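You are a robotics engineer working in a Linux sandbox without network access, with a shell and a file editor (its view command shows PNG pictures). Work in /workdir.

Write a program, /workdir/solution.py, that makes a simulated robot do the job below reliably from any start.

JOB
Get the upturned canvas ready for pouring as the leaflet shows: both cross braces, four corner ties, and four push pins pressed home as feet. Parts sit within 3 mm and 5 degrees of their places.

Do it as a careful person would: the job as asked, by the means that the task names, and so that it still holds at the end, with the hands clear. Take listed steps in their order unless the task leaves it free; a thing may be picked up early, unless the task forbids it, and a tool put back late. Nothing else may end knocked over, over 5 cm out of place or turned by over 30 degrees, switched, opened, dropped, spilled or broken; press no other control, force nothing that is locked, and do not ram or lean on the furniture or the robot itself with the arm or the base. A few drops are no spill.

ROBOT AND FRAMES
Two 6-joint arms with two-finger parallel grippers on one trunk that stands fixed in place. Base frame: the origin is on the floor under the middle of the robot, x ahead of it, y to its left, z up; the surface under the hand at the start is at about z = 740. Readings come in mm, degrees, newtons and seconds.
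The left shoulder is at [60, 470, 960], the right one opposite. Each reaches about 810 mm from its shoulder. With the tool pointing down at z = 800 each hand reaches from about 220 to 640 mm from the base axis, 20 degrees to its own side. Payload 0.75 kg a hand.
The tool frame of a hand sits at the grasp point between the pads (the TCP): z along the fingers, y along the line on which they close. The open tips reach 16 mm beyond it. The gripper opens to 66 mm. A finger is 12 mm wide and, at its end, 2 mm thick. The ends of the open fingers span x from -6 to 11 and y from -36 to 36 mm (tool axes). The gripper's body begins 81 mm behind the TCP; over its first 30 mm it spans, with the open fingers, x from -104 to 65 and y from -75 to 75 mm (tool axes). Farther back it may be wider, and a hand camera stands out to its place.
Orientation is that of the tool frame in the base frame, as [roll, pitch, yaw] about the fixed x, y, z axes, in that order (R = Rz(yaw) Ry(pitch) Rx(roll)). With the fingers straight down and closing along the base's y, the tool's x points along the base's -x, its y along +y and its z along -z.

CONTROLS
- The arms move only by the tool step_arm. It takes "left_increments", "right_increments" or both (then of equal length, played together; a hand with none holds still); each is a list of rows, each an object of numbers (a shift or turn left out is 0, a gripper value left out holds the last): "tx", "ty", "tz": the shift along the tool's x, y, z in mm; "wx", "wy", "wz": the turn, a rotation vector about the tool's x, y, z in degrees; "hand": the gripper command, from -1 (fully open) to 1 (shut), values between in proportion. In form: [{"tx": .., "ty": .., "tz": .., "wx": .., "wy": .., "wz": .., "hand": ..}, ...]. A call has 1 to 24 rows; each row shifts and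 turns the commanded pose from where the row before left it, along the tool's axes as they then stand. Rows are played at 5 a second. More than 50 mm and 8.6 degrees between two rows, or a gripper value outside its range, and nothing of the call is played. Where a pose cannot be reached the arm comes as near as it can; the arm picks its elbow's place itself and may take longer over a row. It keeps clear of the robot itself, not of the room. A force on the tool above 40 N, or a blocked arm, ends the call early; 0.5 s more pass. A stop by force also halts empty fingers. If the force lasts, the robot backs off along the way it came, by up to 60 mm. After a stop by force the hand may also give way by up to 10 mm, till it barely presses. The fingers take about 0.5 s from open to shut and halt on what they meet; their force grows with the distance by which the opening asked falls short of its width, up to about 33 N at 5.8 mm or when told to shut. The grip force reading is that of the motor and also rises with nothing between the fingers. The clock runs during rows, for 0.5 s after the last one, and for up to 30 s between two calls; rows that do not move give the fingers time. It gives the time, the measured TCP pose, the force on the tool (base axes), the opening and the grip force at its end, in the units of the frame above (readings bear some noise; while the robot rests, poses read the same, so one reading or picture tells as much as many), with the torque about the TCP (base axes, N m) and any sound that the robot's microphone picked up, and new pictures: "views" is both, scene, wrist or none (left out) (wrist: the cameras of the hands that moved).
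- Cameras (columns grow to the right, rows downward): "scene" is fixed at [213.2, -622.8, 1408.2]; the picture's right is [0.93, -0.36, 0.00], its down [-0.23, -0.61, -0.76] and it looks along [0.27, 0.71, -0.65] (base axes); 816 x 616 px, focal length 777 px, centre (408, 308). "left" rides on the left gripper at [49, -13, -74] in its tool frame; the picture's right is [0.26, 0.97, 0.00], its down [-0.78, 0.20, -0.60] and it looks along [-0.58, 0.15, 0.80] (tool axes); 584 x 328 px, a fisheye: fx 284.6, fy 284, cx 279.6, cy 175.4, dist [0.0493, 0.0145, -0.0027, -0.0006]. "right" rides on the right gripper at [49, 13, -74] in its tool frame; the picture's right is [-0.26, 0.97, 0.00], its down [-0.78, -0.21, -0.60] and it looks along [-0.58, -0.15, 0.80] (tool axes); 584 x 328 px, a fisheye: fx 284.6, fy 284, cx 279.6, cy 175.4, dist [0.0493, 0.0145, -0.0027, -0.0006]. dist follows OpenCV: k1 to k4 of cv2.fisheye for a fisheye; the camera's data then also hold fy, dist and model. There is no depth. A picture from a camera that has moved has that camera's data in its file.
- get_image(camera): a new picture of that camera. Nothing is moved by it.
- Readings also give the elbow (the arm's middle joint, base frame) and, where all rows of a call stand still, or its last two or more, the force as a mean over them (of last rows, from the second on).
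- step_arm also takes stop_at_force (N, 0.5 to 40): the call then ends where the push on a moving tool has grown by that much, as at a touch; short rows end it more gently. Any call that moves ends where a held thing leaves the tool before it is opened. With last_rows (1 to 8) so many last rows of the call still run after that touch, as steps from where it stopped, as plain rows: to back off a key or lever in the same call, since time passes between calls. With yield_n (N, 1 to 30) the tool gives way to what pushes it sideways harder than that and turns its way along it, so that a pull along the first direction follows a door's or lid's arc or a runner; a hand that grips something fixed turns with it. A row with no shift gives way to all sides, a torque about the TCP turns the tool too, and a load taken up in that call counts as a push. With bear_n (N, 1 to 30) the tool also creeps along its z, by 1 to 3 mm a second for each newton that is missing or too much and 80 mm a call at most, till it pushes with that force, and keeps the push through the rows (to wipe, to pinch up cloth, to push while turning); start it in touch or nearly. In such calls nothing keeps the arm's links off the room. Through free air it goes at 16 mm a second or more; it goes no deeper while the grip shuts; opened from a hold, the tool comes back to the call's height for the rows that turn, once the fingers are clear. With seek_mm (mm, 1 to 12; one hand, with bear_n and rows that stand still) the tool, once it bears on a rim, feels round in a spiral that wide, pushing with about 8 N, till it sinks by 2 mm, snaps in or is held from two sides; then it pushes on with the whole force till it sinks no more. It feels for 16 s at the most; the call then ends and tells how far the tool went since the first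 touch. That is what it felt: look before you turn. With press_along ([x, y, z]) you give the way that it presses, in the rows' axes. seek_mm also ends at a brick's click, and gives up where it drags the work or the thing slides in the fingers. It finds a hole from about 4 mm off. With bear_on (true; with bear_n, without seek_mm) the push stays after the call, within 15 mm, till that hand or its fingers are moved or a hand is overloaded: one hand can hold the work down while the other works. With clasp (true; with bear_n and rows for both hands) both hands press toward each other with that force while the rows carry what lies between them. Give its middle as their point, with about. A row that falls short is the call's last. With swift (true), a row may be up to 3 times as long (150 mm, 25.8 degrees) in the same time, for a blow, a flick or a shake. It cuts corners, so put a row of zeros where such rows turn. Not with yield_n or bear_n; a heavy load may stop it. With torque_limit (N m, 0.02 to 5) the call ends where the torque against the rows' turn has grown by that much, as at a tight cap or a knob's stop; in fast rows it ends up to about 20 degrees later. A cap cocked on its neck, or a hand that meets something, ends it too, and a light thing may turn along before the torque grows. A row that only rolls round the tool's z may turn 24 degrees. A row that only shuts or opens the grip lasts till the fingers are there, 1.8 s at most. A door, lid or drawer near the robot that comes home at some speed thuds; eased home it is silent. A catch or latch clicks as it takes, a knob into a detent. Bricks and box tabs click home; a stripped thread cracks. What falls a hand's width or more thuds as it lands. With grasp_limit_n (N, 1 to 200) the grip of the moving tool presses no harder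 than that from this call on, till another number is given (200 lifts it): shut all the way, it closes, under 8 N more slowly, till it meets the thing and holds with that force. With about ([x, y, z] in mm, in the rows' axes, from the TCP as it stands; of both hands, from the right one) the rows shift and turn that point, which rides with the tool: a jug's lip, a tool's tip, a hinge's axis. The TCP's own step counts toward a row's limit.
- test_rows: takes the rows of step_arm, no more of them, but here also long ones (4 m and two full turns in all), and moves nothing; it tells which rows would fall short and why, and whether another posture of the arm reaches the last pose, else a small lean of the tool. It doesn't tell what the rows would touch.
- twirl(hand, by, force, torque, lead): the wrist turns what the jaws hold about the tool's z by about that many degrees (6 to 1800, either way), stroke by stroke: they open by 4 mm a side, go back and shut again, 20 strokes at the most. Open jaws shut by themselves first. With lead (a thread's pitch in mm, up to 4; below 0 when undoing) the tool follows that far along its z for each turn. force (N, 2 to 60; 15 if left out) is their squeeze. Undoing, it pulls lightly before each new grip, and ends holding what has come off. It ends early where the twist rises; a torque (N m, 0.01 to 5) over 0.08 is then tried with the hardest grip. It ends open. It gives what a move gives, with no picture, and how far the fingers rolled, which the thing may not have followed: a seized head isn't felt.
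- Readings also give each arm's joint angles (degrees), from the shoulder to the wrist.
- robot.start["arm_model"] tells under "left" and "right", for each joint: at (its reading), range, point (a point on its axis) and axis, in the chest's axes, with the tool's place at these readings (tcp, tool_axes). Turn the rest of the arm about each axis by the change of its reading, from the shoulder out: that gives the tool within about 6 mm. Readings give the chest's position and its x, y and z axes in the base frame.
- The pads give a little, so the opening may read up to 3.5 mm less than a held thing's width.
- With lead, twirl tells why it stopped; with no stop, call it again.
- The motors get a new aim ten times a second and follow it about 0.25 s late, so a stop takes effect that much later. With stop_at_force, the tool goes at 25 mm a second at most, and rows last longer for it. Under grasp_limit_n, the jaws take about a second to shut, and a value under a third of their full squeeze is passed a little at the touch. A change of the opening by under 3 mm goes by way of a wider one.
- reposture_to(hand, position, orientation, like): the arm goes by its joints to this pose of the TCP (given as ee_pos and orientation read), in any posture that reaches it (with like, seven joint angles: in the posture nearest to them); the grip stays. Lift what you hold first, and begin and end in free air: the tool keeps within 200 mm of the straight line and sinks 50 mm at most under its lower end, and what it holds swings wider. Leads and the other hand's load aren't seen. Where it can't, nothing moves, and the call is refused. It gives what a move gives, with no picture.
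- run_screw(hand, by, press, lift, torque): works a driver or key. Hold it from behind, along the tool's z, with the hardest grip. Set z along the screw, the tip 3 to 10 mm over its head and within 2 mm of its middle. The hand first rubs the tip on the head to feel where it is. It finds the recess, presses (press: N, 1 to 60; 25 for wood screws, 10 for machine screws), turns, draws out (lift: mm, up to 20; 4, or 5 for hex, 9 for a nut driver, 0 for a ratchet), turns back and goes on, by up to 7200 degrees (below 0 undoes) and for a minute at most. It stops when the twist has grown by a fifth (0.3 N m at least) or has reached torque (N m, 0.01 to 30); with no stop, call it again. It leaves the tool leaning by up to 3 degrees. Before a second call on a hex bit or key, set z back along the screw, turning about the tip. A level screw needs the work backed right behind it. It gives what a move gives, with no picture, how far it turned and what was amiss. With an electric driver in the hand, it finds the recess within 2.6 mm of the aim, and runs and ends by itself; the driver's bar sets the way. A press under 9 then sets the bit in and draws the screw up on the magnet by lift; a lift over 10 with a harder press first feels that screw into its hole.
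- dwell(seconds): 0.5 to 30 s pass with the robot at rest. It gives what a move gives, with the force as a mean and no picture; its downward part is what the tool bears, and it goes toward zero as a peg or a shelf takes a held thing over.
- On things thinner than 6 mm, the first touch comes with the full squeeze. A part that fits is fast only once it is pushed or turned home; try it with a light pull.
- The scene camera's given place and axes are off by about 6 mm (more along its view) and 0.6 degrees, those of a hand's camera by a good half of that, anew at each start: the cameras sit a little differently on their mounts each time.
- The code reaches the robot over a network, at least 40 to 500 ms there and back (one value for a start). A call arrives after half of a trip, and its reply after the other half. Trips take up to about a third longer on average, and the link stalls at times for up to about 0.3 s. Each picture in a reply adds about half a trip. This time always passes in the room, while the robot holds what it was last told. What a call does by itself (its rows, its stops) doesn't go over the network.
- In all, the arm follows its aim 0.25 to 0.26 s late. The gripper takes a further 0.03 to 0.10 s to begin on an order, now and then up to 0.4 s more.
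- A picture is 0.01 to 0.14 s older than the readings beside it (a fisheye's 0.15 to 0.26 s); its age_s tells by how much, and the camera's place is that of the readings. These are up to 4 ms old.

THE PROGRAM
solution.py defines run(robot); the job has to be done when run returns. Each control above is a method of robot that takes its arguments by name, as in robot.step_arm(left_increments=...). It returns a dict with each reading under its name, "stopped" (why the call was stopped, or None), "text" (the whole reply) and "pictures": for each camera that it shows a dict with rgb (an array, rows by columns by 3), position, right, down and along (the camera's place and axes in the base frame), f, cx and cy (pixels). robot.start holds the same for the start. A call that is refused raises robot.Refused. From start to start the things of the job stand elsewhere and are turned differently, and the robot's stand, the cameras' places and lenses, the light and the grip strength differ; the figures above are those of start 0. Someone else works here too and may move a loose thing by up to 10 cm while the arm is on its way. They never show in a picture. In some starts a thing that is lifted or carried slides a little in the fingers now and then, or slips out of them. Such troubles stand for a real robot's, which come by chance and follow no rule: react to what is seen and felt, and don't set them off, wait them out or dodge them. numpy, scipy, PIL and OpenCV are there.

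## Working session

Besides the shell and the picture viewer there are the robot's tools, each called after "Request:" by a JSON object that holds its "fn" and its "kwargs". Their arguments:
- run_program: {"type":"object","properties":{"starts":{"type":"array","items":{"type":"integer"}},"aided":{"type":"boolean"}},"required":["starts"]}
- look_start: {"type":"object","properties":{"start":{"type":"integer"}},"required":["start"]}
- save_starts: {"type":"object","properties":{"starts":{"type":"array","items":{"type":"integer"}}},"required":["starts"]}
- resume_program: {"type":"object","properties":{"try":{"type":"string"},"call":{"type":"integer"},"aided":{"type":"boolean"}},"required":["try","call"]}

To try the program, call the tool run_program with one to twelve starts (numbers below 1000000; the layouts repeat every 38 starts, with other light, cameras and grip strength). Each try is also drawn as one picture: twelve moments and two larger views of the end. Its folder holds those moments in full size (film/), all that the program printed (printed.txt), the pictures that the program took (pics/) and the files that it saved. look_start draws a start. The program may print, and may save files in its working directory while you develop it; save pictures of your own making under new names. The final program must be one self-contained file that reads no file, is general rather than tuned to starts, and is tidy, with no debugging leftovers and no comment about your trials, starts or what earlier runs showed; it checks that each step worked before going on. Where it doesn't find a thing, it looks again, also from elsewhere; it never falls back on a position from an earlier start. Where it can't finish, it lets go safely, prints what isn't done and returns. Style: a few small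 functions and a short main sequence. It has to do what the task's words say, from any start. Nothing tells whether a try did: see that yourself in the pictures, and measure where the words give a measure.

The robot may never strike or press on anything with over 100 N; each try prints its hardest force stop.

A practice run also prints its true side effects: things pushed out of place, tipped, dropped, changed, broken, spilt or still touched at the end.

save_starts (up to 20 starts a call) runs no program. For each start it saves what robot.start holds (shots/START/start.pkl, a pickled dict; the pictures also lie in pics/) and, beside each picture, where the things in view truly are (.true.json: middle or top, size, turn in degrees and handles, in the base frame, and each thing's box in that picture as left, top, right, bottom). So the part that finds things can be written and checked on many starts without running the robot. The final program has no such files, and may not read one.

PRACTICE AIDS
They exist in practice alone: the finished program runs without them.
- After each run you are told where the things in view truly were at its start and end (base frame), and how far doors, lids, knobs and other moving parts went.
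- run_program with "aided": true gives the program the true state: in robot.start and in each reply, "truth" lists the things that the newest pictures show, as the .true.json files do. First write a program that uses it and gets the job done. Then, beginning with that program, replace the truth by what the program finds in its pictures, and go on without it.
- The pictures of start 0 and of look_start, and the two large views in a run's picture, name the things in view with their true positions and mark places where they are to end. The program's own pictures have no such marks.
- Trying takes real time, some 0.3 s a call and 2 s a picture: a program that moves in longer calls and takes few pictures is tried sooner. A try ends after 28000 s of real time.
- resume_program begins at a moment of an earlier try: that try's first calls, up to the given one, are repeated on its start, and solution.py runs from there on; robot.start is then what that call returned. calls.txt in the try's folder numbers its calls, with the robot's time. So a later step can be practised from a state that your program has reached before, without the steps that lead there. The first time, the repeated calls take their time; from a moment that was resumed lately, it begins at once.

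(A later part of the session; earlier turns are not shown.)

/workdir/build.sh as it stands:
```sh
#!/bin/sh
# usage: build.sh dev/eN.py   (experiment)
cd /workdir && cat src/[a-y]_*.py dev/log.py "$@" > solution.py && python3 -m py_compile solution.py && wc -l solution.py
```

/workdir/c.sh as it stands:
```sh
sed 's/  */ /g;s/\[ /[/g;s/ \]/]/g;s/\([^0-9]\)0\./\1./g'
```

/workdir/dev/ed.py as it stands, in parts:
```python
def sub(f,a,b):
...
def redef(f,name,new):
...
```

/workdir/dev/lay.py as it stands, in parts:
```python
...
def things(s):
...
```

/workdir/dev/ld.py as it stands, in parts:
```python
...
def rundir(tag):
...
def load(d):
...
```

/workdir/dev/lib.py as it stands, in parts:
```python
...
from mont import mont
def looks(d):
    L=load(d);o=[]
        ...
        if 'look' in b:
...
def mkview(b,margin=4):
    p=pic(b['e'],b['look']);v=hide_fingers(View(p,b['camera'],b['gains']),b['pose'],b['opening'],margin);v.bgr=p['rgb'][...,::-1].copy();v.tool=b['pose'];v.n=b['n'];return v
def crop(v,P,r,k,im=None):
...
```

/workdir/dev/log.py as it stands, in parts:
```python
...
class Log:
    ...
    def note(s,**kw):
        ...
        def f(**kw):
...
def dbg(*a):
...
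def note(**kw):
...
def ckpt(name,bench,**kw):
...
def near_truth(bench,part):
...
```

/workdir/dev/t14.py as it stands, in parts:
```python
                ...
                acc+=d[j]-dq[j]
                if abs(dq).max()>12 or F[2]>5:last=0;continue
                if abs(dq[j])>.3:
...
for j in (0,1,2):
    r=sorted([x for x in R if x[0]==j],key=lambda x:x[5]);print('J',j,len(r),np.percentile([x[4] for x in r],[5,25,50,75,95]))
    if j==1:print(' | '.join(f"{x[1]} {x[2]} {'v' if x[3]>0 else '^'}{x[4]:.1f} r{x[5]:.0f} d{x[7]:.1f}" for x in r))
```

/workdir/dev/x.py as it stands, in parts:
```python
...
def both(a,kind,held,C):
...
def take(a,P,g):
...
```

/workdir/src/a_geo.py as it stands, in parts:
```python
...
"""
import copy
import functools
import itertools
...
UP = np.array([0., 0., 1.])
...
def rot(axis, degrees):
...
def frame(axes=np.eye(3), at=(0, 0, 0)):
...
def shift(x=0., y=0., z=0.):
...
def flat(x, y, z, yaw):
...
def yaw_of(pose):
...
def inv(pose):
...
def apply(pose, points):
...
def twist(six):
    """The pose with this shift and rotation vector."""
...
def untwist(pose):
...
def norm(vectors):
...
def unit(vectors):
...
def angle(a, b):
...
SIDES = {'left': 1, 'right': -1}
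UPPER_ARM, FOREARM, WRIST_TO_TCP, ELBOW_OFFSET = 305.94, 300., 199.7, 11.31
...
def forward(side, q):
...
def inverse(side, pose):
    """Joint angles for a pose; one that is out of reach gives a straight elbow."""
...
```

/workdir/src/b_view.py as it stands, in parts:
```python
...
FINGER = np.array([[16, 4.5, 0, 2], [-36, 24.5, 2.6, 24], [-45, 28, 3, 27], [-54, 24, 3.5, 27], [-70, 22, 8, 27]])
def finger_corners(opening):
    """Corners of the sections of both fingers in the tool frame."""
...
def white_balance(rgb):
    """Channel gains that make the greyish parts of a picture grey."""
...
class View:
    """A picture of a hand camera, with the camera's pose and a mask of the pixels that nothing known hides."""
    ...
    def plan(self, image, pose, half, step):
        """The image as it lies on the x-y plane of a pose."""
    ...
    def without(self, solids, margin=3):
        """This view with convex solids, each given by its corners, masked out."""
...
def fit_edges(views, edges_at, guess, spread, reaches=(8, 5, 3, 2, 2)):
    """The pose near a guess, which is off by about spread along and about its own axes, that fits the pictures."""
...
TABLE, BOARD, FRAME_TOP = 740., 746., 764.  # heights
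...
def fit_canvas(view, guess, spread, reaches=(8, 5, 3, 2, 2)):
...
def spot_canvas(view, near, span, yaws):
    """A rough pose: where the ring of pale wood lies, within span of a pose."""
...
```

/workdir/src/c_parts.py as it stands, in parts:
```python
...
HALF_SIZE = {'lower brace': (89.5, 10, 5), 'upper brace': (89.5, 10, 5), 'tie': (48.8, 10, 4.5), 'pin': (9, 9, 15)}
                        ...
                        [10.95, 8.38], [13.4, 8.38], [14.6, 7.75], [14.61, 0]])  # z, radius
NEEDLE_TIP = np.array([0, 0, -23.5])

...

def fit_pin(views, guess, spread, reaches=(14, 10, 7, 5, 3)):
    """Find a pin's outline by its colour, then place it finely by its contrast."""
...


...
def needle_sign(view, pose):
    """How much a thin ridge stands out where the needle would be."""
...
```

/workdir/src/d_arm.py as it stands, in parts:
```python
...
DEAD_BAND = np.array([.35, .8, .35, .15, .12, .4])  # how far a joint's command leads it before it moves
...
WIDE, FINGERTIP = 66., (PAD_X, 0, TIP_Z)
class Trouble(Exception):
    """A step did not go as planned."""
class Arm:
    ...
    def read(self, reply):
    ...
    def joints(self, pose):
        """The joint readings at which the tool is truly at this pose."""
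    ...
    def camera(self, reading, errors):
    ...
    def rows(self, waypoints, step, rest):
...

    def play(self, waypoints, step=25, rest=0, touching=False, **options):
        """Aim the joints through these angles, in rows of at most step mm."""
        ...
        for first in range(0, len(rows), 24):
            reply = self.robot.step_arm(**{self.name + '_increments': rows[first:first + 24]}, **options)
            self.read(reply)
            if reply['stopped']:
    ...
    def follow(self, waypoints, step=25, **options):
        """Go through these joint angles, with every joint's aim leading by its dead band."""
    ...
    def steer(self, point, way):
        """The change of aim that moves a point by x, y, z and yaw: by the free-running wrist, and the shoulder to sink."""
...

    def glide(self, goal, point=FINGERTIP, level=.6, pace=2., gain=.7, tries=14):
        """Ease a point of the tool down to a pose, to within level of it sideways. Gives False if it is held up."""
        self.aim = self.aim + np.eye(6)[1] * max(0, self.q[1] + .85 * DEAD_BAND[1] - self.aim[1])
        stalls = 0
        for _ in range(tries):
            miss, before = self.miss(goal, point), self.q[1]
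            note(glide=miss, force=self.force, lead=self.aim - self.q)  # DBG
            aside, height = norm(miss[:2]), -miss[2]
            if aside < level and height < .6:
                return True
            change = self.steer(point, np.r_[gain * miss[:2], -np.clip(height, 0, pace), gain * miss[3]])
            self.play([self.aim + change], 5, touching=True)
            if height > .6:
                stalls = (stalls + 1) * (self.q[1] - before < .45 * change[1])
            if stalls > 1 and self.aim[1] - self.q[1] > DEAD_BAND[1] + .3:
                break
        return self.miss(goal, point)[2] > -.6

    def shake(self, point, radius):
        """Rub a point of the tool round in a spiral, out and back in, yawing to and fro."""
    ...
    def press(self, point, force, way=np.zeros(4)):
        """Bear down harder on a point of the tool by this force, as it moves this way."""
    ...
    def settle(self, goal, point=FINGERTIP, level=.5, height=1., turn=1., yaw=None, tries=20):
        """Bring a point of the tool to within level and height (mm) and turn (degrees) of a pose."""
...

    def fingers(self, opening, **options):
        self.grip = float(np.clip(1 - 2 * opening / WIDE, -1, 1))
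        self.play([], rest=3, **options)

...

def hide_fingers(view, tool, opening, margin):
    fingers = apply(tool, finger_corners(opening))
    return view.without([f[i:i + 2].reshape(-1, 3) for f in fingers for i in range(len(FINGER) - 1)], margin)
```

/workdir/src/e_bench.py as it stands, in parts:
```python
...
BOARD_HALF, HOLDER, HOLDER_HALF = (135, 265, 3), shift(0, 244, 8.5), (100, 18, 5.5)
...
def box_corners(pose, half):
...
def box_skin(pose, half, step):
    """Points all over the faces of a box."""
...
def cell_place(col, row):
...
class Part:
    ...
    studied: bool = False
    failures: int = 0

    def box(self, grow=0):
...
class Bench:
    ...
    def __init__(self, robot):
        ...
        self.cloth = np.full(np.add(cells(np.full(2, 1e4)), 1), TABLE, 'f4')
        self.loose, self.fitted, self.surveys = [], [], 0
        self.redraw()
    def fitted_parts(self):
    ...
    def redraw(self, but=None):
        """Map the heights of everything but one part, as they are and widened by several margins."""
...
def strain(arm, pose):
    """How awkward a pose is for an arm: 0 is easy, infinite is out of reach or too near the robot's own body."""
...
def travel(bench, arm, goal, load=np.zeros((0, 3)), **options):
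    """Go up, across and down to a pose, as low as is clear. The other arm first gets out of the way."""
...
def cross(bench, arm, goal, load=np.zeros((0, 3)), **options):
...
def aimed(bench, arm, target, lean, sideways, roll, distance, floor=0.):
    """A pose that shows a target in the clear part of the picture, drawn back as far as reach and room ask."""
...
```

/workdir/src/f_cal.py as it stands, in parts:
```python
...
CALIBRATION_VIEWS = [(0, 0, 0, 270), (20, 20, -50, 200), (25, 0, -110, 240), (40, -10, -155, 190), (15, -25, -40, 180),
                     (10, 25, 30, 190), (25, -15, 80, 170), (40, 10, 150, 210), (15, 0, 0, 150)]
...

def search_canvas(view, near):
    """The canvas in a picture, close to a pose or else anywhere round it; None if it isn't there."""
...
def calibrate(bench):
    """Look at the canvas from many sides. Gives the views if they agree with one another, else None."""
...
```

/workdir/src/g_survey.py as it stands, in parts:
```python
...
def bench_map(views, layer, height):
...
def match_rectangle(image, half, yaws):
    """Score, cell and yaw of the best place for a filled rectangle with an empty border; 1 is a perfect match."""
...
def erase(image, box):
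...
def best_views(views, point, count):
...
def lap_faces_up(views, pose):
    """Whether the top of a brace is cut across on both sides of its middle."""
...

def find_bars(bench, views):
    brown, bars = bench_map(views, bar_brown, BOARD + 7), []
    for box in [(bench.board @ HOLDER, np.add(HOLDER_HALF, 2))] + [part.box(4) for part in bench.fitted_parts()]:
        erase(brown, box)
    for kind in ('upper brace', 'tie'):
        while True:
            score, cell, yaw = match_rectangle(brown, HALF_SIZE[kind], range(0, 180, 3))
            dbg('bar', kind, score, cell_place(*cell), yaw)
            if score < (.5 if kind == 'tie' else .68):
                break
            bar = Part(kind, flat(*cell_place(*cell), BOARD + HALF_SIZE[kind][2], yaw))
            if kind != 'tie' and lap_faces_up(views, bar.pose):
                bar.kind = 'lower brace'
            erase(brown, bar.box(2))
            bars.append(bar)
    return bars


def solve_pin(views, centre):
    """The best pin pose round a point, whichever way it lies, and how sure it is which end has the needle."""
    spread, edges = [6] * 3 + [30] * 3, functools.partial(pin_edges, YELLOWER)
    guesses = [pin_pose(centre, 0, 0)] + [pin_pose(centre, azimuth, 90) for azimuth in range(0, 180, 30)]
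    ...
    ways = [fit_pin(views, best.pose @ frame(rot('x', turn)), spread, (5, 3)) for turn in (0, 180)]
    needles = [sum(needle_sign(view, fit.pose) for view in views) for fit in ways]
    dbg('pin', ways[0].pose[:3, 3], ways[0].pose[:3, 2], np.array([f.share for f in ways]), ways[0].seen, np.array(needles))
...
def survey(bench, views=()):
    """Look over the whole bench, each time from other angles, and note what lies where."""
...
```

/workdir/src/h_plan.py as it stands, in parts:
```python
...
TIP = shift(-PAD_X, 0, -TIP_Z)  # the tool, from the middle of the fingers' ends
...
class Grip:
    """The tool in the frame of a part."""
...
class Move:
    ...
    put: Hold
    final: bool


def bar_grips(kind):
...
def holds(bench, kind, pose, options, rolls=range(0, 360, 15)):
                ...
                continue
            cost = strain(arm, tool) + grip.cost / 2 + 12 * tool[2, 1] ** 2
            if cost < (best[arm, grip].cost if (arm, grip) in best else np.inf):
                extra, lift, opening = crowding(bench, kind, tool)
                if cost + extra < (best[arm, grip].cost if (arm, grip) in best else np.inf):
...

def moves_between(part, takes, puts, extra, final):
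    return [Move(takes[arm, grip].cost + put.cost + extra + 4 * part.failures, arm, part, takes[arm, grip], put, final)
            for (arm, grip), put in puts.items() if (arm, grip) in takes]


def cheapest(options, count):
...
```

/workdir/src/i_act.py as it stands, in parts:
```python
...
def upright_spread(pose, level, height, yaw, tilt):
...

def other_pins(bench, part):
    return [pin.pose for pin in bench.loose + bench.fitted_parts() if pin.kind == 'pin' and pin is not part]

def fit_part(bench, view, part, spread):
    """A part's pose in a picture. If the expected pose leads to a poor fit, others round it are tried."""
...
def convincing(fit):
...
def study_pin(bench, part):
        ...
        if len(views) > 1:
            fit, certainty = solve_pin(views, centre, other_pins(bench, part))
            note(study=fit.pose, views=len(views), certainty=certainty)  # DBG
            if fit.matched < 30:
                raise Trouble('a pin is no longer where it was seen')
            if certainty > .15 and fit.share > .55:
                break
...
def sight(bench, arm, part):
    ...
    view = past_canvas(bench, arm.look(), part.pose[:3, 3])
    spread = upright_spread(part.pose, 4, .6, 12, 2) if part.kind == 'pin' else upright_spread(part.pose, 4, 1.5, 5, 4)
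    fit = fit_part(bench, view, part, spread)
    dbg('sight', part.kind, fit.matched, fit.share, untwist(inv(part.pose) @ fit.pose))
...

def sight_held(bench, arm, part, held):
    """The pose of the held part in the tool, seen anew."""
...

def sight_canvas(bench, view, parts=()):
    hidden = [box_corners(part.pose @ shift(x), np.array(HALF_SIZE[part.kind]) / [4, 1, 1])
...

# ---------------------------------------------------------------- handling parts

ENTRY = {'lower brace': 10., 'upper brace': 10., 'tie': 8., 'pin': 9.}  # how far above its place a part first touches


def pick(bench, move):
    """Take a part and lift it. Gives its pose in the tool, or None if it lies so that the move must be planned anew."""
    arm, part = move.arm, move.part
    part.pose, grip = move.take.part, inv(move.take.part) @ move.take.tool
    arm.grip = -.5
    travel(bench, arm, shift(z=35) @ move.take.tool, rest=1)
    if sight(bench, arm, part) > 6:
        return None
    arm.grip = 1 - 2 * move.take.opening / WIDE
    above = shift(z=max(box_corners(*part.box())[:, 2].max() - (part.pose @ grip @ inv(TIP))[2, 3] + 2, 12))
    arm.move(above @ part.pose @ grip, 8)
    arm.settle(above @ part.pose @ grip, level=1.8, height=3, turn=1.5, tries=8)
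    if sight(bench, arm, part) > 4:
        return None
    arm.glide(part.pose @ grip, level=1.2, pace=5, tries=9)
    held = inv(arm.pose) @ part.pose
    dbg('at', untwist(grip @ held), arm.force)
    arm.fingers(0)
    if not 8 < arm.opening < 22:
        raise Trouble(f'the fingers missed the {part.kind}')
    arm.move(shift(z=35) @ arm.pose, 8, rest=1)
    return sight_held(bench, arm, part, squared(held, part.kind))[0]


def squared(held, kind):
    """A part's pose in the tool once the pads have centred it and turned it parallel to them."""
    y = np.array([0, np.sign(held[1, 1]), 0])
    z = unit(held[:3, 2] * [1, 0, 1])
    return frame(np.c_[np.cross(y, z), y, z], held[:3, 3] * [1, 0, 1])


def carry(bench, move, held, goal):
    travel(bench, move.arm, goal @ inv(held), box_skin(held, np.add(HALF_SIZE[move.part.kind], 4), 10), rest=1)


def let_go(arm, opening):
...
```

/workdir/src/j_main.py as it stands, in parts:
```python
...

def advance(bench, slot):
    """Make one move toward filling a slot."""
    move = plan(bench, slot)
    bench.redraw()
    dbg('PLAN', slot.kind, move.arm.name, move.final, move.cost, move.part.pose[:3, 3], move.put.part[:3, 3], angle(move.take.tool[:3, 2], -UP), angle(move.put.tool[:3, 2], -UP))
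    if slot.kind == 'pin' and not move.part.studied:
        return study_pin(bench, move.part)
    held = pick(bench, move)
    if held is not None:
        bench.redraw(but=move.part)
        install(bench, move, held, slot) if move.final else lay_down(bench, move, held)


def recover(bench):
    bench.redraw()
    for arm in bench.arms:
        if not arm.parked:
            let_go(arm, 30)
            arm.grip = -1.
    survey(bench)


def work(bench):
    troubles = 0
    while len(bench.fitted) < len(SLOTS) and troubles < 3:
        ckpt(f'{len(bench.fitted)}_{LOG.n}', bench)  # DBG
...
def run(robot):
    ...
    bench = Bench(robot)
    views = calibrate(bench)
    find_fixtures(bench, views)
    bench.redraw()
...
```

```bash
cd /workdir/dev && sed -i 's/np.percentile(\[x\[4\] for x in r\]/np.percentile([x[4] for x in r] or [0]/;s/if abs(dq).max()>12 or F\[2\]>5/if F[2]>5/' t14.py; python3 t14.py 021_start1 021_start2 021_start34 018_start34 2>&1 | cut -c1-3000
```

```text
J 0 213 [-14.86   0.04   0.3    0.46   0.73]
J 1 231 [-1.31  0.6   1.01  1.44  1.81]
2r 126 ^-0.3 r222 d38.8 | 34r 43 ^0.5 r224 d65.6 | 2l 20 ^0.3 r224 d68.4 | 2r 239 ^0.4 r224 d36.7 | 1r 206 ^0.0 r224 d48.4 | 1l 20 ^0.2 r225 d76.3 | 34r 299 ^0.9 r225 d69.5 | 1r 246 ^0.3 r225 d51.0 | 34r 43 ^0.6 r225 d65.7 | 34r 146 ^0.8 r225 d69.2 | 34r 274 ^0.7 r225 d65.6 | 34r 324 ^0.9 r225 d65.5 | 34r 91 ^0.9 r225 d65.0 | 34l 16 ^0.5 r226 d51.7 | 34r 216 ^1.0 r226 d65.2 | 34l 16 ^0.5 r226 d51.6 | 1r 47 ^0.6 r227 d47.6 | 1r 313 ^0.9 r227 d47.1 | 2r 184 ^1.4 r228 d39.3 | 2r 43 ^1.9 r230 d36.3 | 34l 65 v-10.4 r266 d14.3 | 34l 74 ^1.0 r273 d6.7 | 34l 277 ^0.8 r277 d17.2 | 34l 94 ^0.8 r278 d17.3 | 34l 46 ^0.8 r280 d16.1 | 34l 327 ^0.8 r280 d16.1 | 34l 46 ^0.8 r280 d16.3 | 34l 219 ^0.7 r280 d16.2 | 34l 149 ^0.9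 r291 d14.2 | 34l 302 ^1.3 r294 d13.6 | 34l 58 ^0.8 r310 d0.9 | 34l 119 ^1.0 r316 d6.6 | 34l 110 v1.0 r317 d2.4 | 2l 129 ^0.9 r326 d26.4 | 34l 56 v1.1 r326 d1.8 | 2l 46 ^0.7 r328 d24.7 | 2l 242 ^0.9 r330 d24.7 | 2l 187 ^1.0 r343 d22.2 | 2l 200 v-1.5 r346 d2.6 | 34l 147 v0.6 r360 d35.1 | 34l 300 v0.9 r361 d35.1 | 34l 325 v0.7 r366 d34.6 | 34l 44 v0.5 r367 d34.7 | 34l 44 v0.5 r368 d34.6 | 34l 217 v0.7 r369 d34.6 | 34l 102 ^1.4 r377 d4.7 | 34l 275 v0.3 r380 d37.8 | 34l 97 v1.3 r381 d3.6 | 34l 92 v0.7 r383 d37.5 | 2r 124 v0.7 r383 d11.1 | 2r 41 v1.1 r386 d12.7 | 2r 237 v0.8 r388 d13.2 | 34l 96 v0.7 r390 d15.2 | 34l 279 v0.6 r392 d15.3 | 1l 50 ^1.1 r399 d22.8 | 34l 48 v0.5 r400 d15.8 | 2r 182 v1.1 r400 d14.3 | 1l 209 ^1.4 r400 d24.0 | 34l 48 v0.5 r401 d15.8 | 34l 329 v0.7 r401 d15.6 | 34l 221 v0.6 r402 d15.7 | 34l 56 v1.1 r402 d11.7 | 1l 316 ^1.3 r402 d21.5 | 2l 146 v1.1 r403 d2.0 | 34l 67 ^1.0 r404 d4.6 | 2l 131 v1.2 r411 d10.9 | 34l 151 v0.6 r412 d15.5 | 34l 304 v0.9 r412 d15.2 | 1l 249 ^1.2 r413 d19.4 | 2r 178 ^1.3 r421 d15.9 | 2l 48 v0.7 r425 d11.8 | 2l 244 v0.7 r426 d11.7 | 34l 218 v0.0 r432 d2.6 | 2r 37 ^1.5 r438 d15.1 | 1l 70 v-24.7 r439 d21.7 | 2l 189 v0.7 r439 d11.8 | 2l 61 v-11.2 r440 d10.2 | 34l 54 ^1.0 r441 d9.7 | 34l 54 ^1.2 r442 d9.5 | 34l 227 ^1.0 r442 d9.7 | 1r 204 v1.1 r442 d5.7 | 34l 102 ^1.0 r442 d9.4 | 34l 335 ^1.2 r443 d9.5 | 34l 285 ^1.2 r443 d9.2 | 1l 65 ^1.5 r444 d5.1 | 1l 81 ^1.5 r445 d3.9 | 2r 120 ^1.4 r446 d15.2 | 2l 71 ^1.4 r446 d4.5 | 2l 58 ^0.1 r446 d1.2 | 1r 311 v1.0 r447 d8.0 | 1r 45 v0.7 r447 d8.0 | 34r 175 ^1.6 r448 d3.2 | 34l 157 ^0.9 r449 d10.1 | 34l 310 ^1.1 r450 d10.0 | 2l 56 v1.5 r452 d6.0 | 34r 171 v0.4 r453 d1.6 | 34r 177 v-13.1 r458 d13.1 | 1l 121 v0.0 r458 d17.5 | 2l 185 v0.2 r461 d51.3 | 1r 244 v0.8 r461 d10.3 | 1l 132 ^1.6 r461 d3.6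 | 34r 184 ^1.5 r461 d3.5 | 34l 121 v0.7 r468 d25.7 | 2l 240 v0.6 r469 d50.5 | 2l 44 v-0.3 r469 d53.2 | 34l 131 ^1.4 r473 d2.9 | 1l 275 ^1.6 r476 d4.1 | 1l 266 ^-10.1 r479 d8.5 | 1l 268 v1.5 r480 d1.5 | 2l 127 v0.6 r480 d53.4 | 1l 63 v-1.1 r485 d1.1 | 2r 23 ^1.1 r488 d3.8 | 1l 263 v-7.3 r489 d10.5 | 34l 12 ^1.2 r489 d9.9 | 34l 12 ^1.5 r491 d9.5 | 1l 211 v1.5 r496 d12.6 | 34l 8 v1.3 r498 d16.6 | 2r 27 v1.5 r498 d18.0 | 34l 8 v1.0 r500 d16.7 | 2r 31 ^1.4 r501 d8.2 | 1l 52 v1.3 
J 2 227 [-9.12  0.21  0.66  0.92  1.48]
```

```bash
cd /workdir/dev && cat > t14.py <<'E'
from lib import *
import sys
R=[];FF=[]
def feat(q):
    e=UPPER_ARM*np.sin(np.radians(q[1]+11.3));f=300*np.sin(np.radians(q[1]+q[2]));t=(rot('z',-q[0])@forward(1,q)[:3,2])[0]*200
    return np.array([1,e/100,f/100,t/100])
for t in sys.argv[1:]:
    L=load(rundir(t))
    for side,S in SIDES.items():
        aim=None;ev=[];P=None
        for e in L:
            if e['name']=='step_arm' and side+'_increments' in e['kw'] and aim is not None:
                if P is None:P=forward(S,aim)
                for r in e['kw'][side+'_increments']:P=P@twist([r[k] for k in('tx','ty','tz','wx','wy','wz')])
                d=inverse(S,P)-aim;d=(d+180)%360-180
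            if e.get('h')==side:
                if aim is not None:ev.append((e['n'],d,e['q']-q,e['q'],e['force'],e['pose']))
                aim,q,P=e['aim'],e['q'],None
        for j in (0,1,2):
            acc=0;last=0
            for n,d,dq,q,F,P in ev:
                acc+=d[j]-dq[j]
                if F[2]>5 or abs(dq).max()>14:last=0;continue
                if abs(dq[j])>.24:
                    s=np.sign(dq[j])
                    if last and s!=last:R.append((j,t[:3]+t[9:]+side[0],n,s,acc*s,feat(q),abs(dq[j]),(F[2]-F0)*s))
                    last=s;acc=0;F0=F[2]
for j in (0,1,2):
    r=sorted([x for x in R if x[0]==j],key=lambda x:x[5][1]+.6*x[5][2]);print('J',j,len(r),np.percentile([x[4] for x in r] or [0],[5,25,50,75,95]))
    if j==1:print(' | '.join(f"{x[1][3:]} {'v' if x[3]>0 else '^'}{x[4]:.1f} e{x[5][1]:.1f} f{x[5][2]:.1f} d{x[6]:.1f} F{x[7]:.0f}" for x in r))
E
python3 t14.py 021_start1 021_start2 021_start34 018_start34 2>&1 | cut -c1-3000 | ../c.sh
```

```text
J 0 0 [. . . . .]
J 1 30 [.98 1.41 1.52 1.64 1.84]
34l ^1.0 e1.4 f1.8 d6.6 F3 | 34l ^1.0 e1.8 f1.5 d6.7 F4 | 34l ^1.4 e1.8 f2.2 d4.7 F3 | 34l ^1.0 e2.0 f2.3 d4.6 F3 | 1l ^1.6 e2.1 f2.3 d4.1 F4 | 34r ^1.6 e2.3 f2.4 d3.2 F4 | 2l ^1.4 e2.6 f2.2 d4.5 F5 | 34l ^1.4 e2.4 f2.6 d2.9 F4 | 1r ^1.8 e2.6 f2.4 d4.0 F4 | 1l ^1.6 e2.4 f2.7 d3.0 F4 | 34l ^1.6 e2.5 f2.6 d3.3 F3 | 1r v1.6 e2.7 f2.5 d.2 F6 | 1r ^1.4 e2.7 f2.5 d4.3 F4 | 34r ^1.5 e2.6 f2.7 d.3 F3 | 34l ^1.5 e2.6 f2.7 d.3 F3 | 34l v1.7 e2.7 f2.7 d.8 F3 | 34r ^2.0 e2.6 f2.7 d3.0 F4 | 34r v1.8 e2.7 f2.6 d2.2 F4 | 34l ^1.5 e2.7 f2.7 d.4 F3 | 34l v1.6 e2.7 f2.7 d.3 F2 | 34r ^1.5 e2.7 f2.7 d3.5 F3 | 1l ^1.5 e2.8 f2.7 d3.9 F4 | 2r ^1.7 e2.8 f2.7 d.3 F5 | 34l ^1.6 e2.8 f2.7 d3.7 F4 | 1l ^1.4 e2.8 f2.7 d3.6 F3 | 34r ^1.5 e2.8 f2.8 d3.0 F2 | 34l ^1.9 e2.9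 f2.8 d2.8 F2 | 34l ^1.5 e2.9 f2.9 d3.0 F3 | 34r ^.1 e2.9 f2.9 d.3 F1 | 2l ^1.7 e2.9 f3.0 d1.4 F4
J 2 24 [-.99 -.25 .25 .37 .71]
```

```bash
cd /workdir/dev && python3 - <<'E' | ../c.sh
from lib import *
L=load(rundir('021_start1'))
for e in L:
    if 'r' in e and 225<=e['n']<=235:
        r=e['r'];rows=e['kw'].get('left_increments',[])
        print(e['n'],e['name'],r.get('time_s'),len(rows),np.sum([[x[k] for k in('tx','ty','tz','wx','wy','wz')] for x in rows],0),r.get('left_ee_pos'),r.get('left_contact_force'),r.get('left_ft_torque'),r.get('left_width'))
        if e['n']==232:print(r['text'][:900])
E
```

```text
225 step_arm 408.8 5 [-.69 2.46 24.16 -.47 -2.4 -.68] [356.4, 40.8, 785.6] [.2, .7, 1.5] [.03, .11, -.01] 33.0
226 step_arm 409.8 2 [1.55 -.39 -7.51 .48 -.16 .77] [351.9, 44.6, 779.3] [3.0, -4.3, -2.0] [.01, .03, .03] 33.0
227 step_arm 410.6 1 [-.17 -1.61 -3.53 .3 .19 -.1] [350.7, 45.6, 779.2] [1.7, -2.1, -2.4] [-.03, .0, .04] 33.0
228 step_arm 411.6 2 [-.36 -2.95 -3.99 .66 .05 -.03] [350.7, 44.5, 781.3] [-.4, -.2, -2.0] [-.02, -.04, .05] 33.0
229 step_arm 412.4 1 [-.77 .23 2.18 -.24 -.07 -.07] [351.4, 44.0, 782.0] [-.4, .8, -1.2] [.03, -.03, .0] 33.0
230 get_image None 0 .0 None None None None
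231 step_arm 413.6 2 [-1.13 -.75 5.03 .21 -.29 .05] [353.5, 40.8, 783.5] [-.9, 2.3, -.5] [.04, .02, -.05] 33.0
232 step_arm 414.6 2 [-.29 1.79 5.02 -.51 -.05 .05] [354.2, 39.4, 783.6] [-1.3, 2.6, .1] [-.01, .03, .02] 33.0
time_s: 414.6
left_ee_pos: [354.2, 39.4, 783.6]
left_orientation: [-177.7, -.3, -164.0]
left_contact_force: [-1.3, 2.6, .1]
left_ft_torque: [-.01, .03, .02]
left_width: 33.0
left_gripper_force: .0
left_joint angles: [55.2, 44.7, .0, 74.8, 1.2, 58.4, 70.6]
left_elbow: [205.1, 262.1, 1131.0]
right_ee_pos: [259.9, -390.0, 964.5]
right_orientation: [179.5, 1.9, -157.1]
right_contact_force: [-.6, .8, .7]
right_ft_torque: [.01, .05, .01]
right_width: 66.0
right_gripper_force: .1
right_joint angles: [21.4, -25.8, .0, 133.6, .6, 70.4, -1.7]
right_elbow: [-11.9, -498.0, 1255.9]
left joints allow a turn about the tool's z of: [240.0, -100.0]
chest position: [-.1, -.0, 960.0]
chest axes: [[1.0, .0, .0], [.0, 1.0, .0], [.0, .0, 1.0]]
233 step_arm 415.9 3 [. . . . . .] [355.3, 38.9, 783.5] [-.6, 2.5, .6] [-.07, -.03, -.01] .0
234 step_arm 416.8 1 [-1.04 -.7 -6.04 .45 -.26 -.15] [355.2, 39.6, 783.7] [1.5, -2.3, -1.3] [-.03, .05, -.01] .0
235 step_arm 418.4 3 [. . . . . .] [355.4, 39.4, 783.7] [1.3, -3.3, -.8] [.04, .01, .01] 30.0
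```

```bash
cd /workdir/dev && python3 - <<'E'
from ed import *
redef('d','glide','''
    def glide(self, goal, point=FINGERTIP, level=.6, pace=2., gain=.7, tries=14):
        """Ease a point of the tool down to a pose, to within level of it sideways. Gives False if it is held up."""
        stalls = 0
        for _ in range(tries):
            miss, before = self.miss(goal, point), self.q[1]
            note(glide=miss, force=self.force, lead=self.aim - self.q)  # DBG
            aside, height = norm(miss[:2]), -miss[2]
            if aside < level and height < .6:
                return True
            change = self.steer(point, np.r_[gain * miss[:2], -np.clip(height, 0, pace), gain * miss[3]])
            slack = max(0, before + .6 * DEAD_BAND[1] - self.aim[1]) * (height > .6)
            self.play([self.aim + change + slack * np.eye(6)[1]], 5, touching=True)
            if height > .6:
                stalls = (stalls + 1) * (self.q[1] - before < .45 * change[1])
            if stalls > 1 and self.aim[1] - self.q[1] > DEAD_BAND[1] + .3 and self.force[2] > 3.5:
                break
        return self.miss(goal, point)[2] > -.6
''')
redef('d','look','''
    def photo(self):
        picture = self.robot.get_image(camera=self.name)['pictures'][self.name]
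        if len(self.balances) < 15:
            self.balances.append(white_balance(picture['rgb']))
        note(look=self.name, pose=self.pose, camera=self.camera(self.reading, self.errors), gains=np.median(self.balances, 0), opening=self.opening, reading=self.reading)  # DBG
        return View(picture, self.camera(self.reading, self.errors), np.median(self.balances, 0))

    def past_fingers(self, view, margin=4):
        fingers = apply(self.pose, finger_corners(self.opening))
        return view.without([f[i:i + 2].reshape(-1, 3) for f in fingers for i in range(len(FINGER) - 1)], margin)

    def look(self, margin=4):
        return self.past_fingers(self.photo(), margin)
''')
redef('d','hide_fingers','')
sub('lib.py','def looks(d):','''def hide_fingers(view, tool, opening, margin):
    fingers = apply(tool, finger_corners(opening))
    return view.without([f[i:i + 2].reshape(-1, 3) for f in fingers for i in range(len(FINGER) - 1)], margin)
def looks(d):''')
sub('d','''            reply = self.robot.step_arm(**{self.name + '_increments': rows[first:first + 24]}, **options)
''','''            try:
                reply = self.robot.step_arm(**{self.name + '_increments': rows[first:first + 24]})
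            except self.robot.Refused as refusal:
                raise Trouble(str(refusal))
''')
sub('d','touching=False, **options):','touching=False):')
sub('d','def fingers(self, opening, **options):','def fingers(self, opening):');sub('d','self.play([], rest=3, **options)','self.play([], rest=3)')
redef('c','fit_bar','''
def fit_bar(kind, views, guess, spread, reaches):
    return fit_edges(views, functools.partial(bar_edges, kind), guess, spread, reaches)
''')
sub('c','def fit_pin(views, guess, spread, reaches=(14, 10, 7, 5, 3)):','def fit_pin(views, guess, spread, reaches):')
sub('e','''    failures: int = 0
''','')
sub('e','self.loose, self.fitted, self.surveys = [], [], 0','self.loose, self.fitted, self.failed_grips, self.surveys = [], [], [], 0')
sub('g',"    needles = [sum(needle_sign(view, fit.pose) for view in views) for fit in ways]","    needles = [sum(needle_sign(view, fit.pose) for view in views) + 1.5 * fit.share for fit in ways]")
redef('g','find_bars','''
def find_bars(bench, views):
    """The loose braces and ties. They are looked for on the board first, then on top of other things."""
    bars, known = [], bench.fitted_parts()
    for height in (BOARD + 7, FRAME_TOP, FRAME_TOP + 11):
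        brown = bench_map(views, bar_brown, height) - .3
        for kind, count in (('upper brace', 2), ('tie', 4)):
            for _ in range(count - sum(HALF_SIZE[part.kind] == HALF_SIZE[kind] for part in known + bars)):
                for box in [(bench.board @ HOLDER, np.add(HOLDER_HALF, 2))] + [part.box(3) for part in known + bars]:
                    erase(brown, box)
                score, cell, yaw = match_rectangle(brown + .3, HALF_SIZE[kind], range(0, 180, 3))
                guess = flat(*cell_place(*cell), height - 2, yaw)
                fit = fit_bar(kind, best_views(views, guess[:3, 3], 4), guess, (5, 5, 6, 3, 6, 4), (14, 10, 7, 5, 3, 2))
                dbg('bar', kind, score, fit.share, fit.pose[:3, 3], fit.pose[2, :2], yaw)
                if score < (.45 if kind == 'tie' else .62) or fit.share < .45:
                    break
                bars.append(Part('lower brace' if kind != 'tie' and lap_faces_up(views, fit.pose) else kind, fit.pose))
        if sum(part.kind != 'pin' for part in known + bars) == 6:
            break
    return bars
''')
sub('f','fit.share > .55','fit.share > .75')
redef('h','moves_between','''
def moves_between(part, takes, puts, extra, final):
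    return [Move(takes[arm, grip].cost + put.cost + extra, arm, part, takes[arm, grip], put, final)
            for (arm, grip), put in puts.items() if (arm, grip) in takes]
''')
sub('h','''            cost = strain(arm, tool) + grip.cost / 2 + 12 * tool[2, 1] ** 2
''','''            cost = strain(arm, tool) + grip.cost / 2 + 12 * tool[2, 1] ** 2
            cost += sum(6 / (1 + (norm(untwist(inv(tool) @ failed)) / 20) ** 2) for failed in bench.failed_grips)
''')
sub('h','''    final: bool
''','''    final: bool
    held: np.ndarray = None  # the part's pose in the tool
''')
s=open('../src/i_act.py').read()
s=s[:s.index('# ---------------------------------------------------------------- handling parts')]
s+='''# ---------------------------------------------------------------- handling parts

ENTRY = {'lower brace': 10., 'upper brace': 10., 'tie': 8., 'pin': 9.}  # how far above its place a part first touches


def reach_for(bench, move):
    """Bring the open fingers round a part. Gives False if it lies so that the move must be planned anew."""
    arm, part = move.arm, move.part
    part.pose, grip = move.take.part, inv(move.take.part) @ move.take.tool
    arm.grip = -.5
    travel(bench, arm, shift(z=35) @ move.take.tool, rest=1)
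    if sight(bench, arm, part) > 6:
        return False
    arm.grip = 1 - 2 * move.take.opening / WIDE
    above = shift(z=max(box_corners(*part.box())[:, 2].max() - (part.pose @ grip @ inv(TIP))[2, 3] + 3, 14))
    arm.move(above @ part.pose @ grip, 8)
    arm.settle(above @ part.pose @ grip, level=1.8, height=3, turn=1.5, tries=8)
    if sight(bench, arm, part) > 4:
        return False
    arm.glide(part.pose @ grip, level=1.2, pace=5, tries=10)
    miss = arm.miss(part.pose @ grip, FINGERTIP)
    dbg('at', miss, arm.force)
    if norm(miss[:3]) > 4:
        raise Trouble(f'the fingers did not get round the {part.kind}')
    return True


def pick(bench, move):
    """Shut the fingers, which centres the part between them and turns it parallel to them, and lift it."""
    arm, held = move.arm, inv(move.arm.pose) @ move.part.pose
    y, z = np.array([0, np.sign(held[1, 1]), 0]), unit(held[:3, 2] * [1, 0, 1])
    move.held = frame(np.c_[np.cross(y, z), y, z], held[:3, 3] * [1, 0, 1])
    arm.fingers(0)
    if not 8 < arm.opening < 22:
        let_go(arm, move.take.opening + 4)
        raise Trouble(f'the fingers missed the {move.part.kind}')
    bench.redraw(but=move.part)
    arm.move(shift(z=30) @ arm.pose, 8, rest=1)
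    sight_held(move)


def carry(bench, move, goal):
    load = box_skin(move.held, np.add(HALF_SIZE[move.part.kind], 4), 10)
    travel(bench, move.arm, goal @ inv(move.held), load, rest=1)


def let_go(arm, opening):
    arm.play([arm.q], touching=True)
    arm.fingers(opening)
    arm.move(shift(z=30) @ arm.pose, 6, rest=1)


def lay_down(bench, move, put):
    arm = move.arm
    carry(bench, move, shift(z=20) @ put.part)
    with contextlib.suppress(Trouble):
        sight_held(move)
    goal = frame(put.tool[:3, :3], put.part[:3, 3]) @ shift(*-move.held[:3, 3])
    arm.settle(shift(z=14) @ goal, level=2.5, height=6, turn=1.5, tries=6)
    arm.glide(goal, move.held[:3, 3], level=2.5, pace=5, tries=10)
    move.part.pose = frame(put.part[:3, :3], [*(arm.pose @ move.held)[:2, 3], put.part[2, 3]])
    let_go(arm, min(put.opening, 28))


def stand_off(bench, move, place):
    """Carry the part to where the camera shows its slot, turned as suits the way it is held. Gives that turned slot."""
    key = move.arm, Grip(inv(move.held), 0)
    move.put = holds(bench, move.part.kind, bench.canvas @ place, [key]).get(key)
    if move.put is None:
        raise Trouble(f'the {move.part.kind} sits badly in the fingers')
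    place, offset = inv(bench.canvas) @ move.put.part, 32 * UP
    if move.part.kind == 'pin':
        ahead = unit((move.put.tool[:3, 0] + move.put.tool[:3, 2]) * [1, 1, 0])
        offset = 48 * UP - ahead * np.clip(90 - ahead @ (bench.canvas - move.put.part)[:3, 3], 0, 90)
        while strain(move.arm, shift(*offset) @ move.put.tool) == np.inf and norm(offset[:2]) > 5:
            offset *= [.7, .7, 1]
    carry(bench, move, shift(*offset) @ move.put.part)
    sight_canvas(bench, sight_held(move), move.part)
    return place


def line_up(bench, move, place):
    """Bring the held part to just above its slot, as the camera sees both. Gives False if it shifts in the fingers."""
    arm, part, held = move.arm, move.part, move.held
    for k in range(6):
        above = bench.canvas @ shift(z=ENTRY[part.kind] + 2.5) @ place @ inv(move.held)
        point = apply(move.held, NEEDLE_TIP * (part.kind == 'pin'))
        miss, lean = arm.miss(above, point), angle(above[:3, 2], arm.pose[:3, 2])
        dbg('lined', miss, untwist(above @ inv(arm.pose))[3:5])
        if k and norm(miss[:2]) < 1 and abs(miss[2]) < 2 and lean < 1.5:
            return True
        if k == 0:
            arm.follow([arm.joints(shift(z=z) @ above) for z in (max(-miss[2], 14), 14)], 15)
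        if k == 0 or norm(miss[:2]) > 2.5 or miss[2] > 2 or lean > 1.2:
            arm.settle(shift(z=11) @ above, point, level=1.5, height=4, turn=.7, yaw=.6)
        arm.glide(above, point, pace=3)
        sight_canvas(bench, sight_held(move), part, .4)
        if part.kind == 'pin':
            if norm(apply(move.held, PIN_HEAD) - apply(held, PIN_HEAD)) > 1.2:
                return False
            move.held = held
    return False


def seat_bar(arm, held, goal, entry):
    """Lower a bar, rubbing it round where it is held up, and press it down."""
    point, radii = held[:3, 3], [2, 3, 3.5, 4]
    for height, gain in ((entry - 3, .5), (-.5, 0)):
        while not arm.glide(shift(z=height) @ goal @ inv(held), point, level=9, gain=gain, tries=8) and radii:
            dbg('held up', untwist(inv(goal) @ arm.pose @ held), arm.force)
            if (arm.pose @ held - goal)[2, 3] < 1.5:
                break
            arm.shake(point, radii.pop(0))
        dbg('down', untwist(inv(goal) @ arm.pose @ held), arm.force)
    arm.press(FINGERTIP, 7)
    dbg('press', untwist(inv(goal) @ arm.pose @ held), arm.force)


def press_pin(arm, held, goal):
    """Set a pin's needle down and press it in, ever harder and straight down, till it snaps home."""
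    point, home, arm.snapped = apply(held, NEEDLE_TIP), goal @ inv(held), False
    arm.glide(shift(z=ENTRY['pin'] - 1) @ home, point, level=9, pace=1.2, gain=.5, tries=5)
    for _ in range(16):
        dbg('press', arm.miss(home, point), untwist(home @ inv(arm.pose))[3:5], arm.force)
        if arm.snapped or arm.force[2] > 30:
            break
        arm.press(point, 2, [*.8 * arm.miss(home, point)[:2], -.8, 0])
    arm.press(point, 2)
    dbg('press', arm.miss(home, point), untwist(home @ inv(arm.pose))[3:5], arm.force)
    arm.look()  # DBG


def misfit(bench, arm, part, place):
    """Look at a part that should sit at this place on the canvas. Gives how far it is off, sideways and upward."""
    view, part.pose = arm.look(), bench.canvas @ place
    sight_canvas(bench, view, part)
    goal = part.pose = bench.canvas @ place
    fit = fit_part(view, part, (3, 3, 3, 4, 4, 3))
    note(fit=fit.pose, kind=part.kind)  # DBG
    dbg('CHECK', part.kind, fit.matched, fit.share, untwist(inv(part.pose) @ fit.pose), near_truth(bench, part))
    if not convincing(fit):
        raise Trouble(f'the {part.kind} is not where it was put')
    part.pose = fit.pose
    off = box_corners(*part.box()) - box_corners(goal, HALF_SIZE[part.kind])
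    return norm(off[:, :2]).max(), off[:, 2].max()


def install(bench, move, slot):
    arm, part = move.arm, move.part
    for _ in range(3):
        place = stand_off(bench, move, slot.pose)
        if line_up(bench, move, place):
            break
    else:
        raise Trouble(f'the {part.kind} could not be lined up')
    ckpt(f'lined{len(bench.fitted)}', bench, held=move.held, goal=bench.canvas @ place, arm=move.arm.name)  # DBG
    if slot.kind == 'pin':
        press_pin(arm, move.held, bench.canvas @ place)
    else:
        seat_bar(arm, move.held, bench.canvas @ place, ENTRY[slot.kind])
    let_go(arm, move.put.opening)
    arm.fingers(50)
    aside, high = misfit(bench, arm, part, place)
    if slot.kind == 'pin' or aside < 2 and high < 2.5:
        bench.loose.remove(part)
        bench.fitted.append(slot)


'''
open('../src/i_act.py','w').write(s)
sub('a','import copy\n','import contextlib\nimport copy\n')
sub('c','NEEDLE_TIP = np.array([0, 0, -23.5])','NEEDLE_TIP, PIN_HEAD = -23.5 * UP, 14.5 * UP')
redef('i','other_pins','')
redef('i','fit_part','''
def fit_part(view, part, spread):
    """A part's pose in a picture. If the expected pose leads to a poor fit, others round it are tried."""
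    fit = fit_pin if part.kind == 'pin' else functools.partial(fit_bar, part.kind)
    fits = [fit([view], part.pose, spread, reaches) for reaches in ((5, 3, 2, 2), (14, 10, 7, 5, 3, 2, 2))]
    if max(fit.share for fit in fits) < .7:
        fits += [fit([view], part.pose @ twist(way * jump), np.multiply(spread, 2), (20, 14, 10, 7, 5, 3, 2, 2))
                 for jump in np.diag([8, 6, 6, 0, 10, 8]) for way in (-1, 1)]
    return max(fits, key=lambda fit: fit.matched * fit.share)
''')
sub('i','solve_pin(views, centre, other_pins(bench, part))','solve_pin(views, centre)')
sub('i','''            if fit.matched < 30:
''','''            if fit.share < .3:
''')
sub('i','if certainty > .15 and fit.share > .55:','if certainty > .22 and fit.share > .7:')
sub('i','fit = fit_part(bench, view, part, spread)','fit = fit_part(view, part, spread)')
sub('i','upright_spread(part.pose, 4, .6, 12, 2)','upright_spread(part.pose, 4, 1, 12, 3)')
redef('i','sight_held','''
def sight_held(move):
    """See anew how the part sits in the fingers. Gives the view."""
    arm, part, photo = move.arm, move.part, move.arm.photo()
    view, part.pose = arm.past_fingers(photo), arm.pose @ move.held
    fit = fit_part(photo, part, (3, 2, 3, 1, 8, 1)) if part.kind == 'pin' else fit_part(view, part, (2, .7, 1.5, 1, 3, 1))
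    dbg('held', arm.opening, fit.matched, fit.share, untwist(inv(part.pose) @ fit.pose))
    note(fit=fit.pose, kind=part.kind)  # DBG
    if arm.opening < 7 or not convincing(fit):
        raise Trouble(f'the {part.kind} has slipped')
    part.pose, move.held = fit.pose, inv(arm.pose) @ fit.pose
    return view
''')
redef('i','sight_canvas','''
def past_parts(view, parts):
    return view.without([box_corners(part.pose @ shift(x), np.array(HALF_SIZE[part.kind]) / [4, 1, 1])
                         for part in parts for x in np.linspace(-.75, .75, 4) * HALF_SIZE[part.kind][0]], 1)


def sight_canvas(bench, view, part, doubt=1.):
    """Refine the pose of the canvas, if enough of it is in view."""
    level = flat(*bench.canvas[:2, 3], FRAME_TOP, yaw_of(bench.canvas)) if doubt >= 1 else bench.canvas
    fit = fit_canvas(past_parts(view, [part, *bench.fitted_parts()]), level, doubt * np.array([3, 3, 1, .15, .15, 2]))
    dbg('canvas', fit.matched, fit.share, untwist(inv(bench.canvas) @ fit.pose))
    note(fit=fit.pose, kind='canvas')  # DBG
    if convincing(fit):
        bench.canvas = fit.pose
    elif fit.seen > 40:
        raise Trouble('the canvas is no longer where it was seen')


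def locate_canvas(bench):
    """Look for the canvas from high up, from one side after another."""
    for attitude, arm in itertools.product(CALIBRATION_VIEWS, sorted(bench.arms, key=lambda arm: arm.parked)):
        pose = aimed(bench, arm, bench.canvas[:3, 3], *attitude[:3], 250)
        if strain(arm, pose) < np.inf:
            travel(bench, arm, pose, rest=1)
            fit = search_canvas(arm.look(), bench.canvas, bench.fitted)
            if fit:
                bench.canvas = flat(*fit.pose[:2, 3], FRAME_TOP, yaw_of(fit.pose))
                return
    raise Trouble('the canvas cannot be found')
''')
s=open('../src/i_act.py').read();a=s.index('def past_parts');b=s.index('def sight_canvas');pp=s[a:b];open('../src/i_act.py','w').write(s[:a]+s[b:])
redef('f','search_canvas',pp+'''
def search_canvas(view, near, fitted=()):
    """The canvas in a picture, close to a pose or else anywhere round it; None if it isn't there."""
    for span, yaws in ((48, (-5, 0, 5)), (160, range(-42, 43, 6))):
        fits = []
        for rough in [spot_canvas(view, near @ shift(z=dz), span, yaws) for dz in (0, -15, 15)]:
            bare = past_parts(view, [Part(slot.kind, rough @ slot.pose) for slot in fitted])
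            fits.append(fit_canvas(bare, rough, [20] * 3 + [6] * 3, (20, 12, 12, 8, 6, 4, 3, 2, 2)))
        fit = max(fits, key=lambda fit: fit.matched)
        dbg('calshot', fit.matched, fit.share, untwist(fit.pose))
        if fit.matched > 180 and fit.share > .75:
            return fit
    return None
'''.lstrip('\n'))
redef('j','advance','''
def advance(bench, slot):
    """Make one move toward filling a slot. If it goes wrong, the part is put back."""
    move = plan(bench, slot)
    bench.redraw()
    dbg('PLAN', slot.kind, move.arm.name, move.final, move.cost, move.part.pose[:3, 3], move.put.part[:3, 3], angle(move.take.tool[:3, 2], -UP), angle(move.put.tool[:3, 2], -UP))
    if slot.kind == 'pin' and not move.part.studied:
        return study_pin(bench, move.part)
    try:
        if reach_for(bench, move):
            pick(bench, move)
            install(bench, move, slot) if move.final else lay_down(bench, move, move.put)
    except Trouble as trouble:
        dbg('TROUBLE in move', trouble)
        bench.failed_grips.append(move.take.tool)
        if move.arm.grip == 1 and move.arm.opening > 7:
            lay_down(bench, move, move.take)
        raise
''')
redef('j','recover','''
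def recover(bench):
    """Lift the hands clear, and find everything anew."""
    bench.redraw()
    for arm in bench.arms:
        if not arm.parked:
            arm.move(shift(z=max(5, FRAME_TOP + 90 - arm.pose[2, 3])) @ arm.pose, 10)
            arm.grip = -1.
    locate_canvas(bench)
    survey(bench)
''')
sub('j','troubles < 3','troubles < 5')
sub('j','''    views = calibrate(bench)
''','''    views = calibrate(bench) or calibrate(bench)
''')
E
cd .. && ./build.sh
```

```text
1530 solution.py
```

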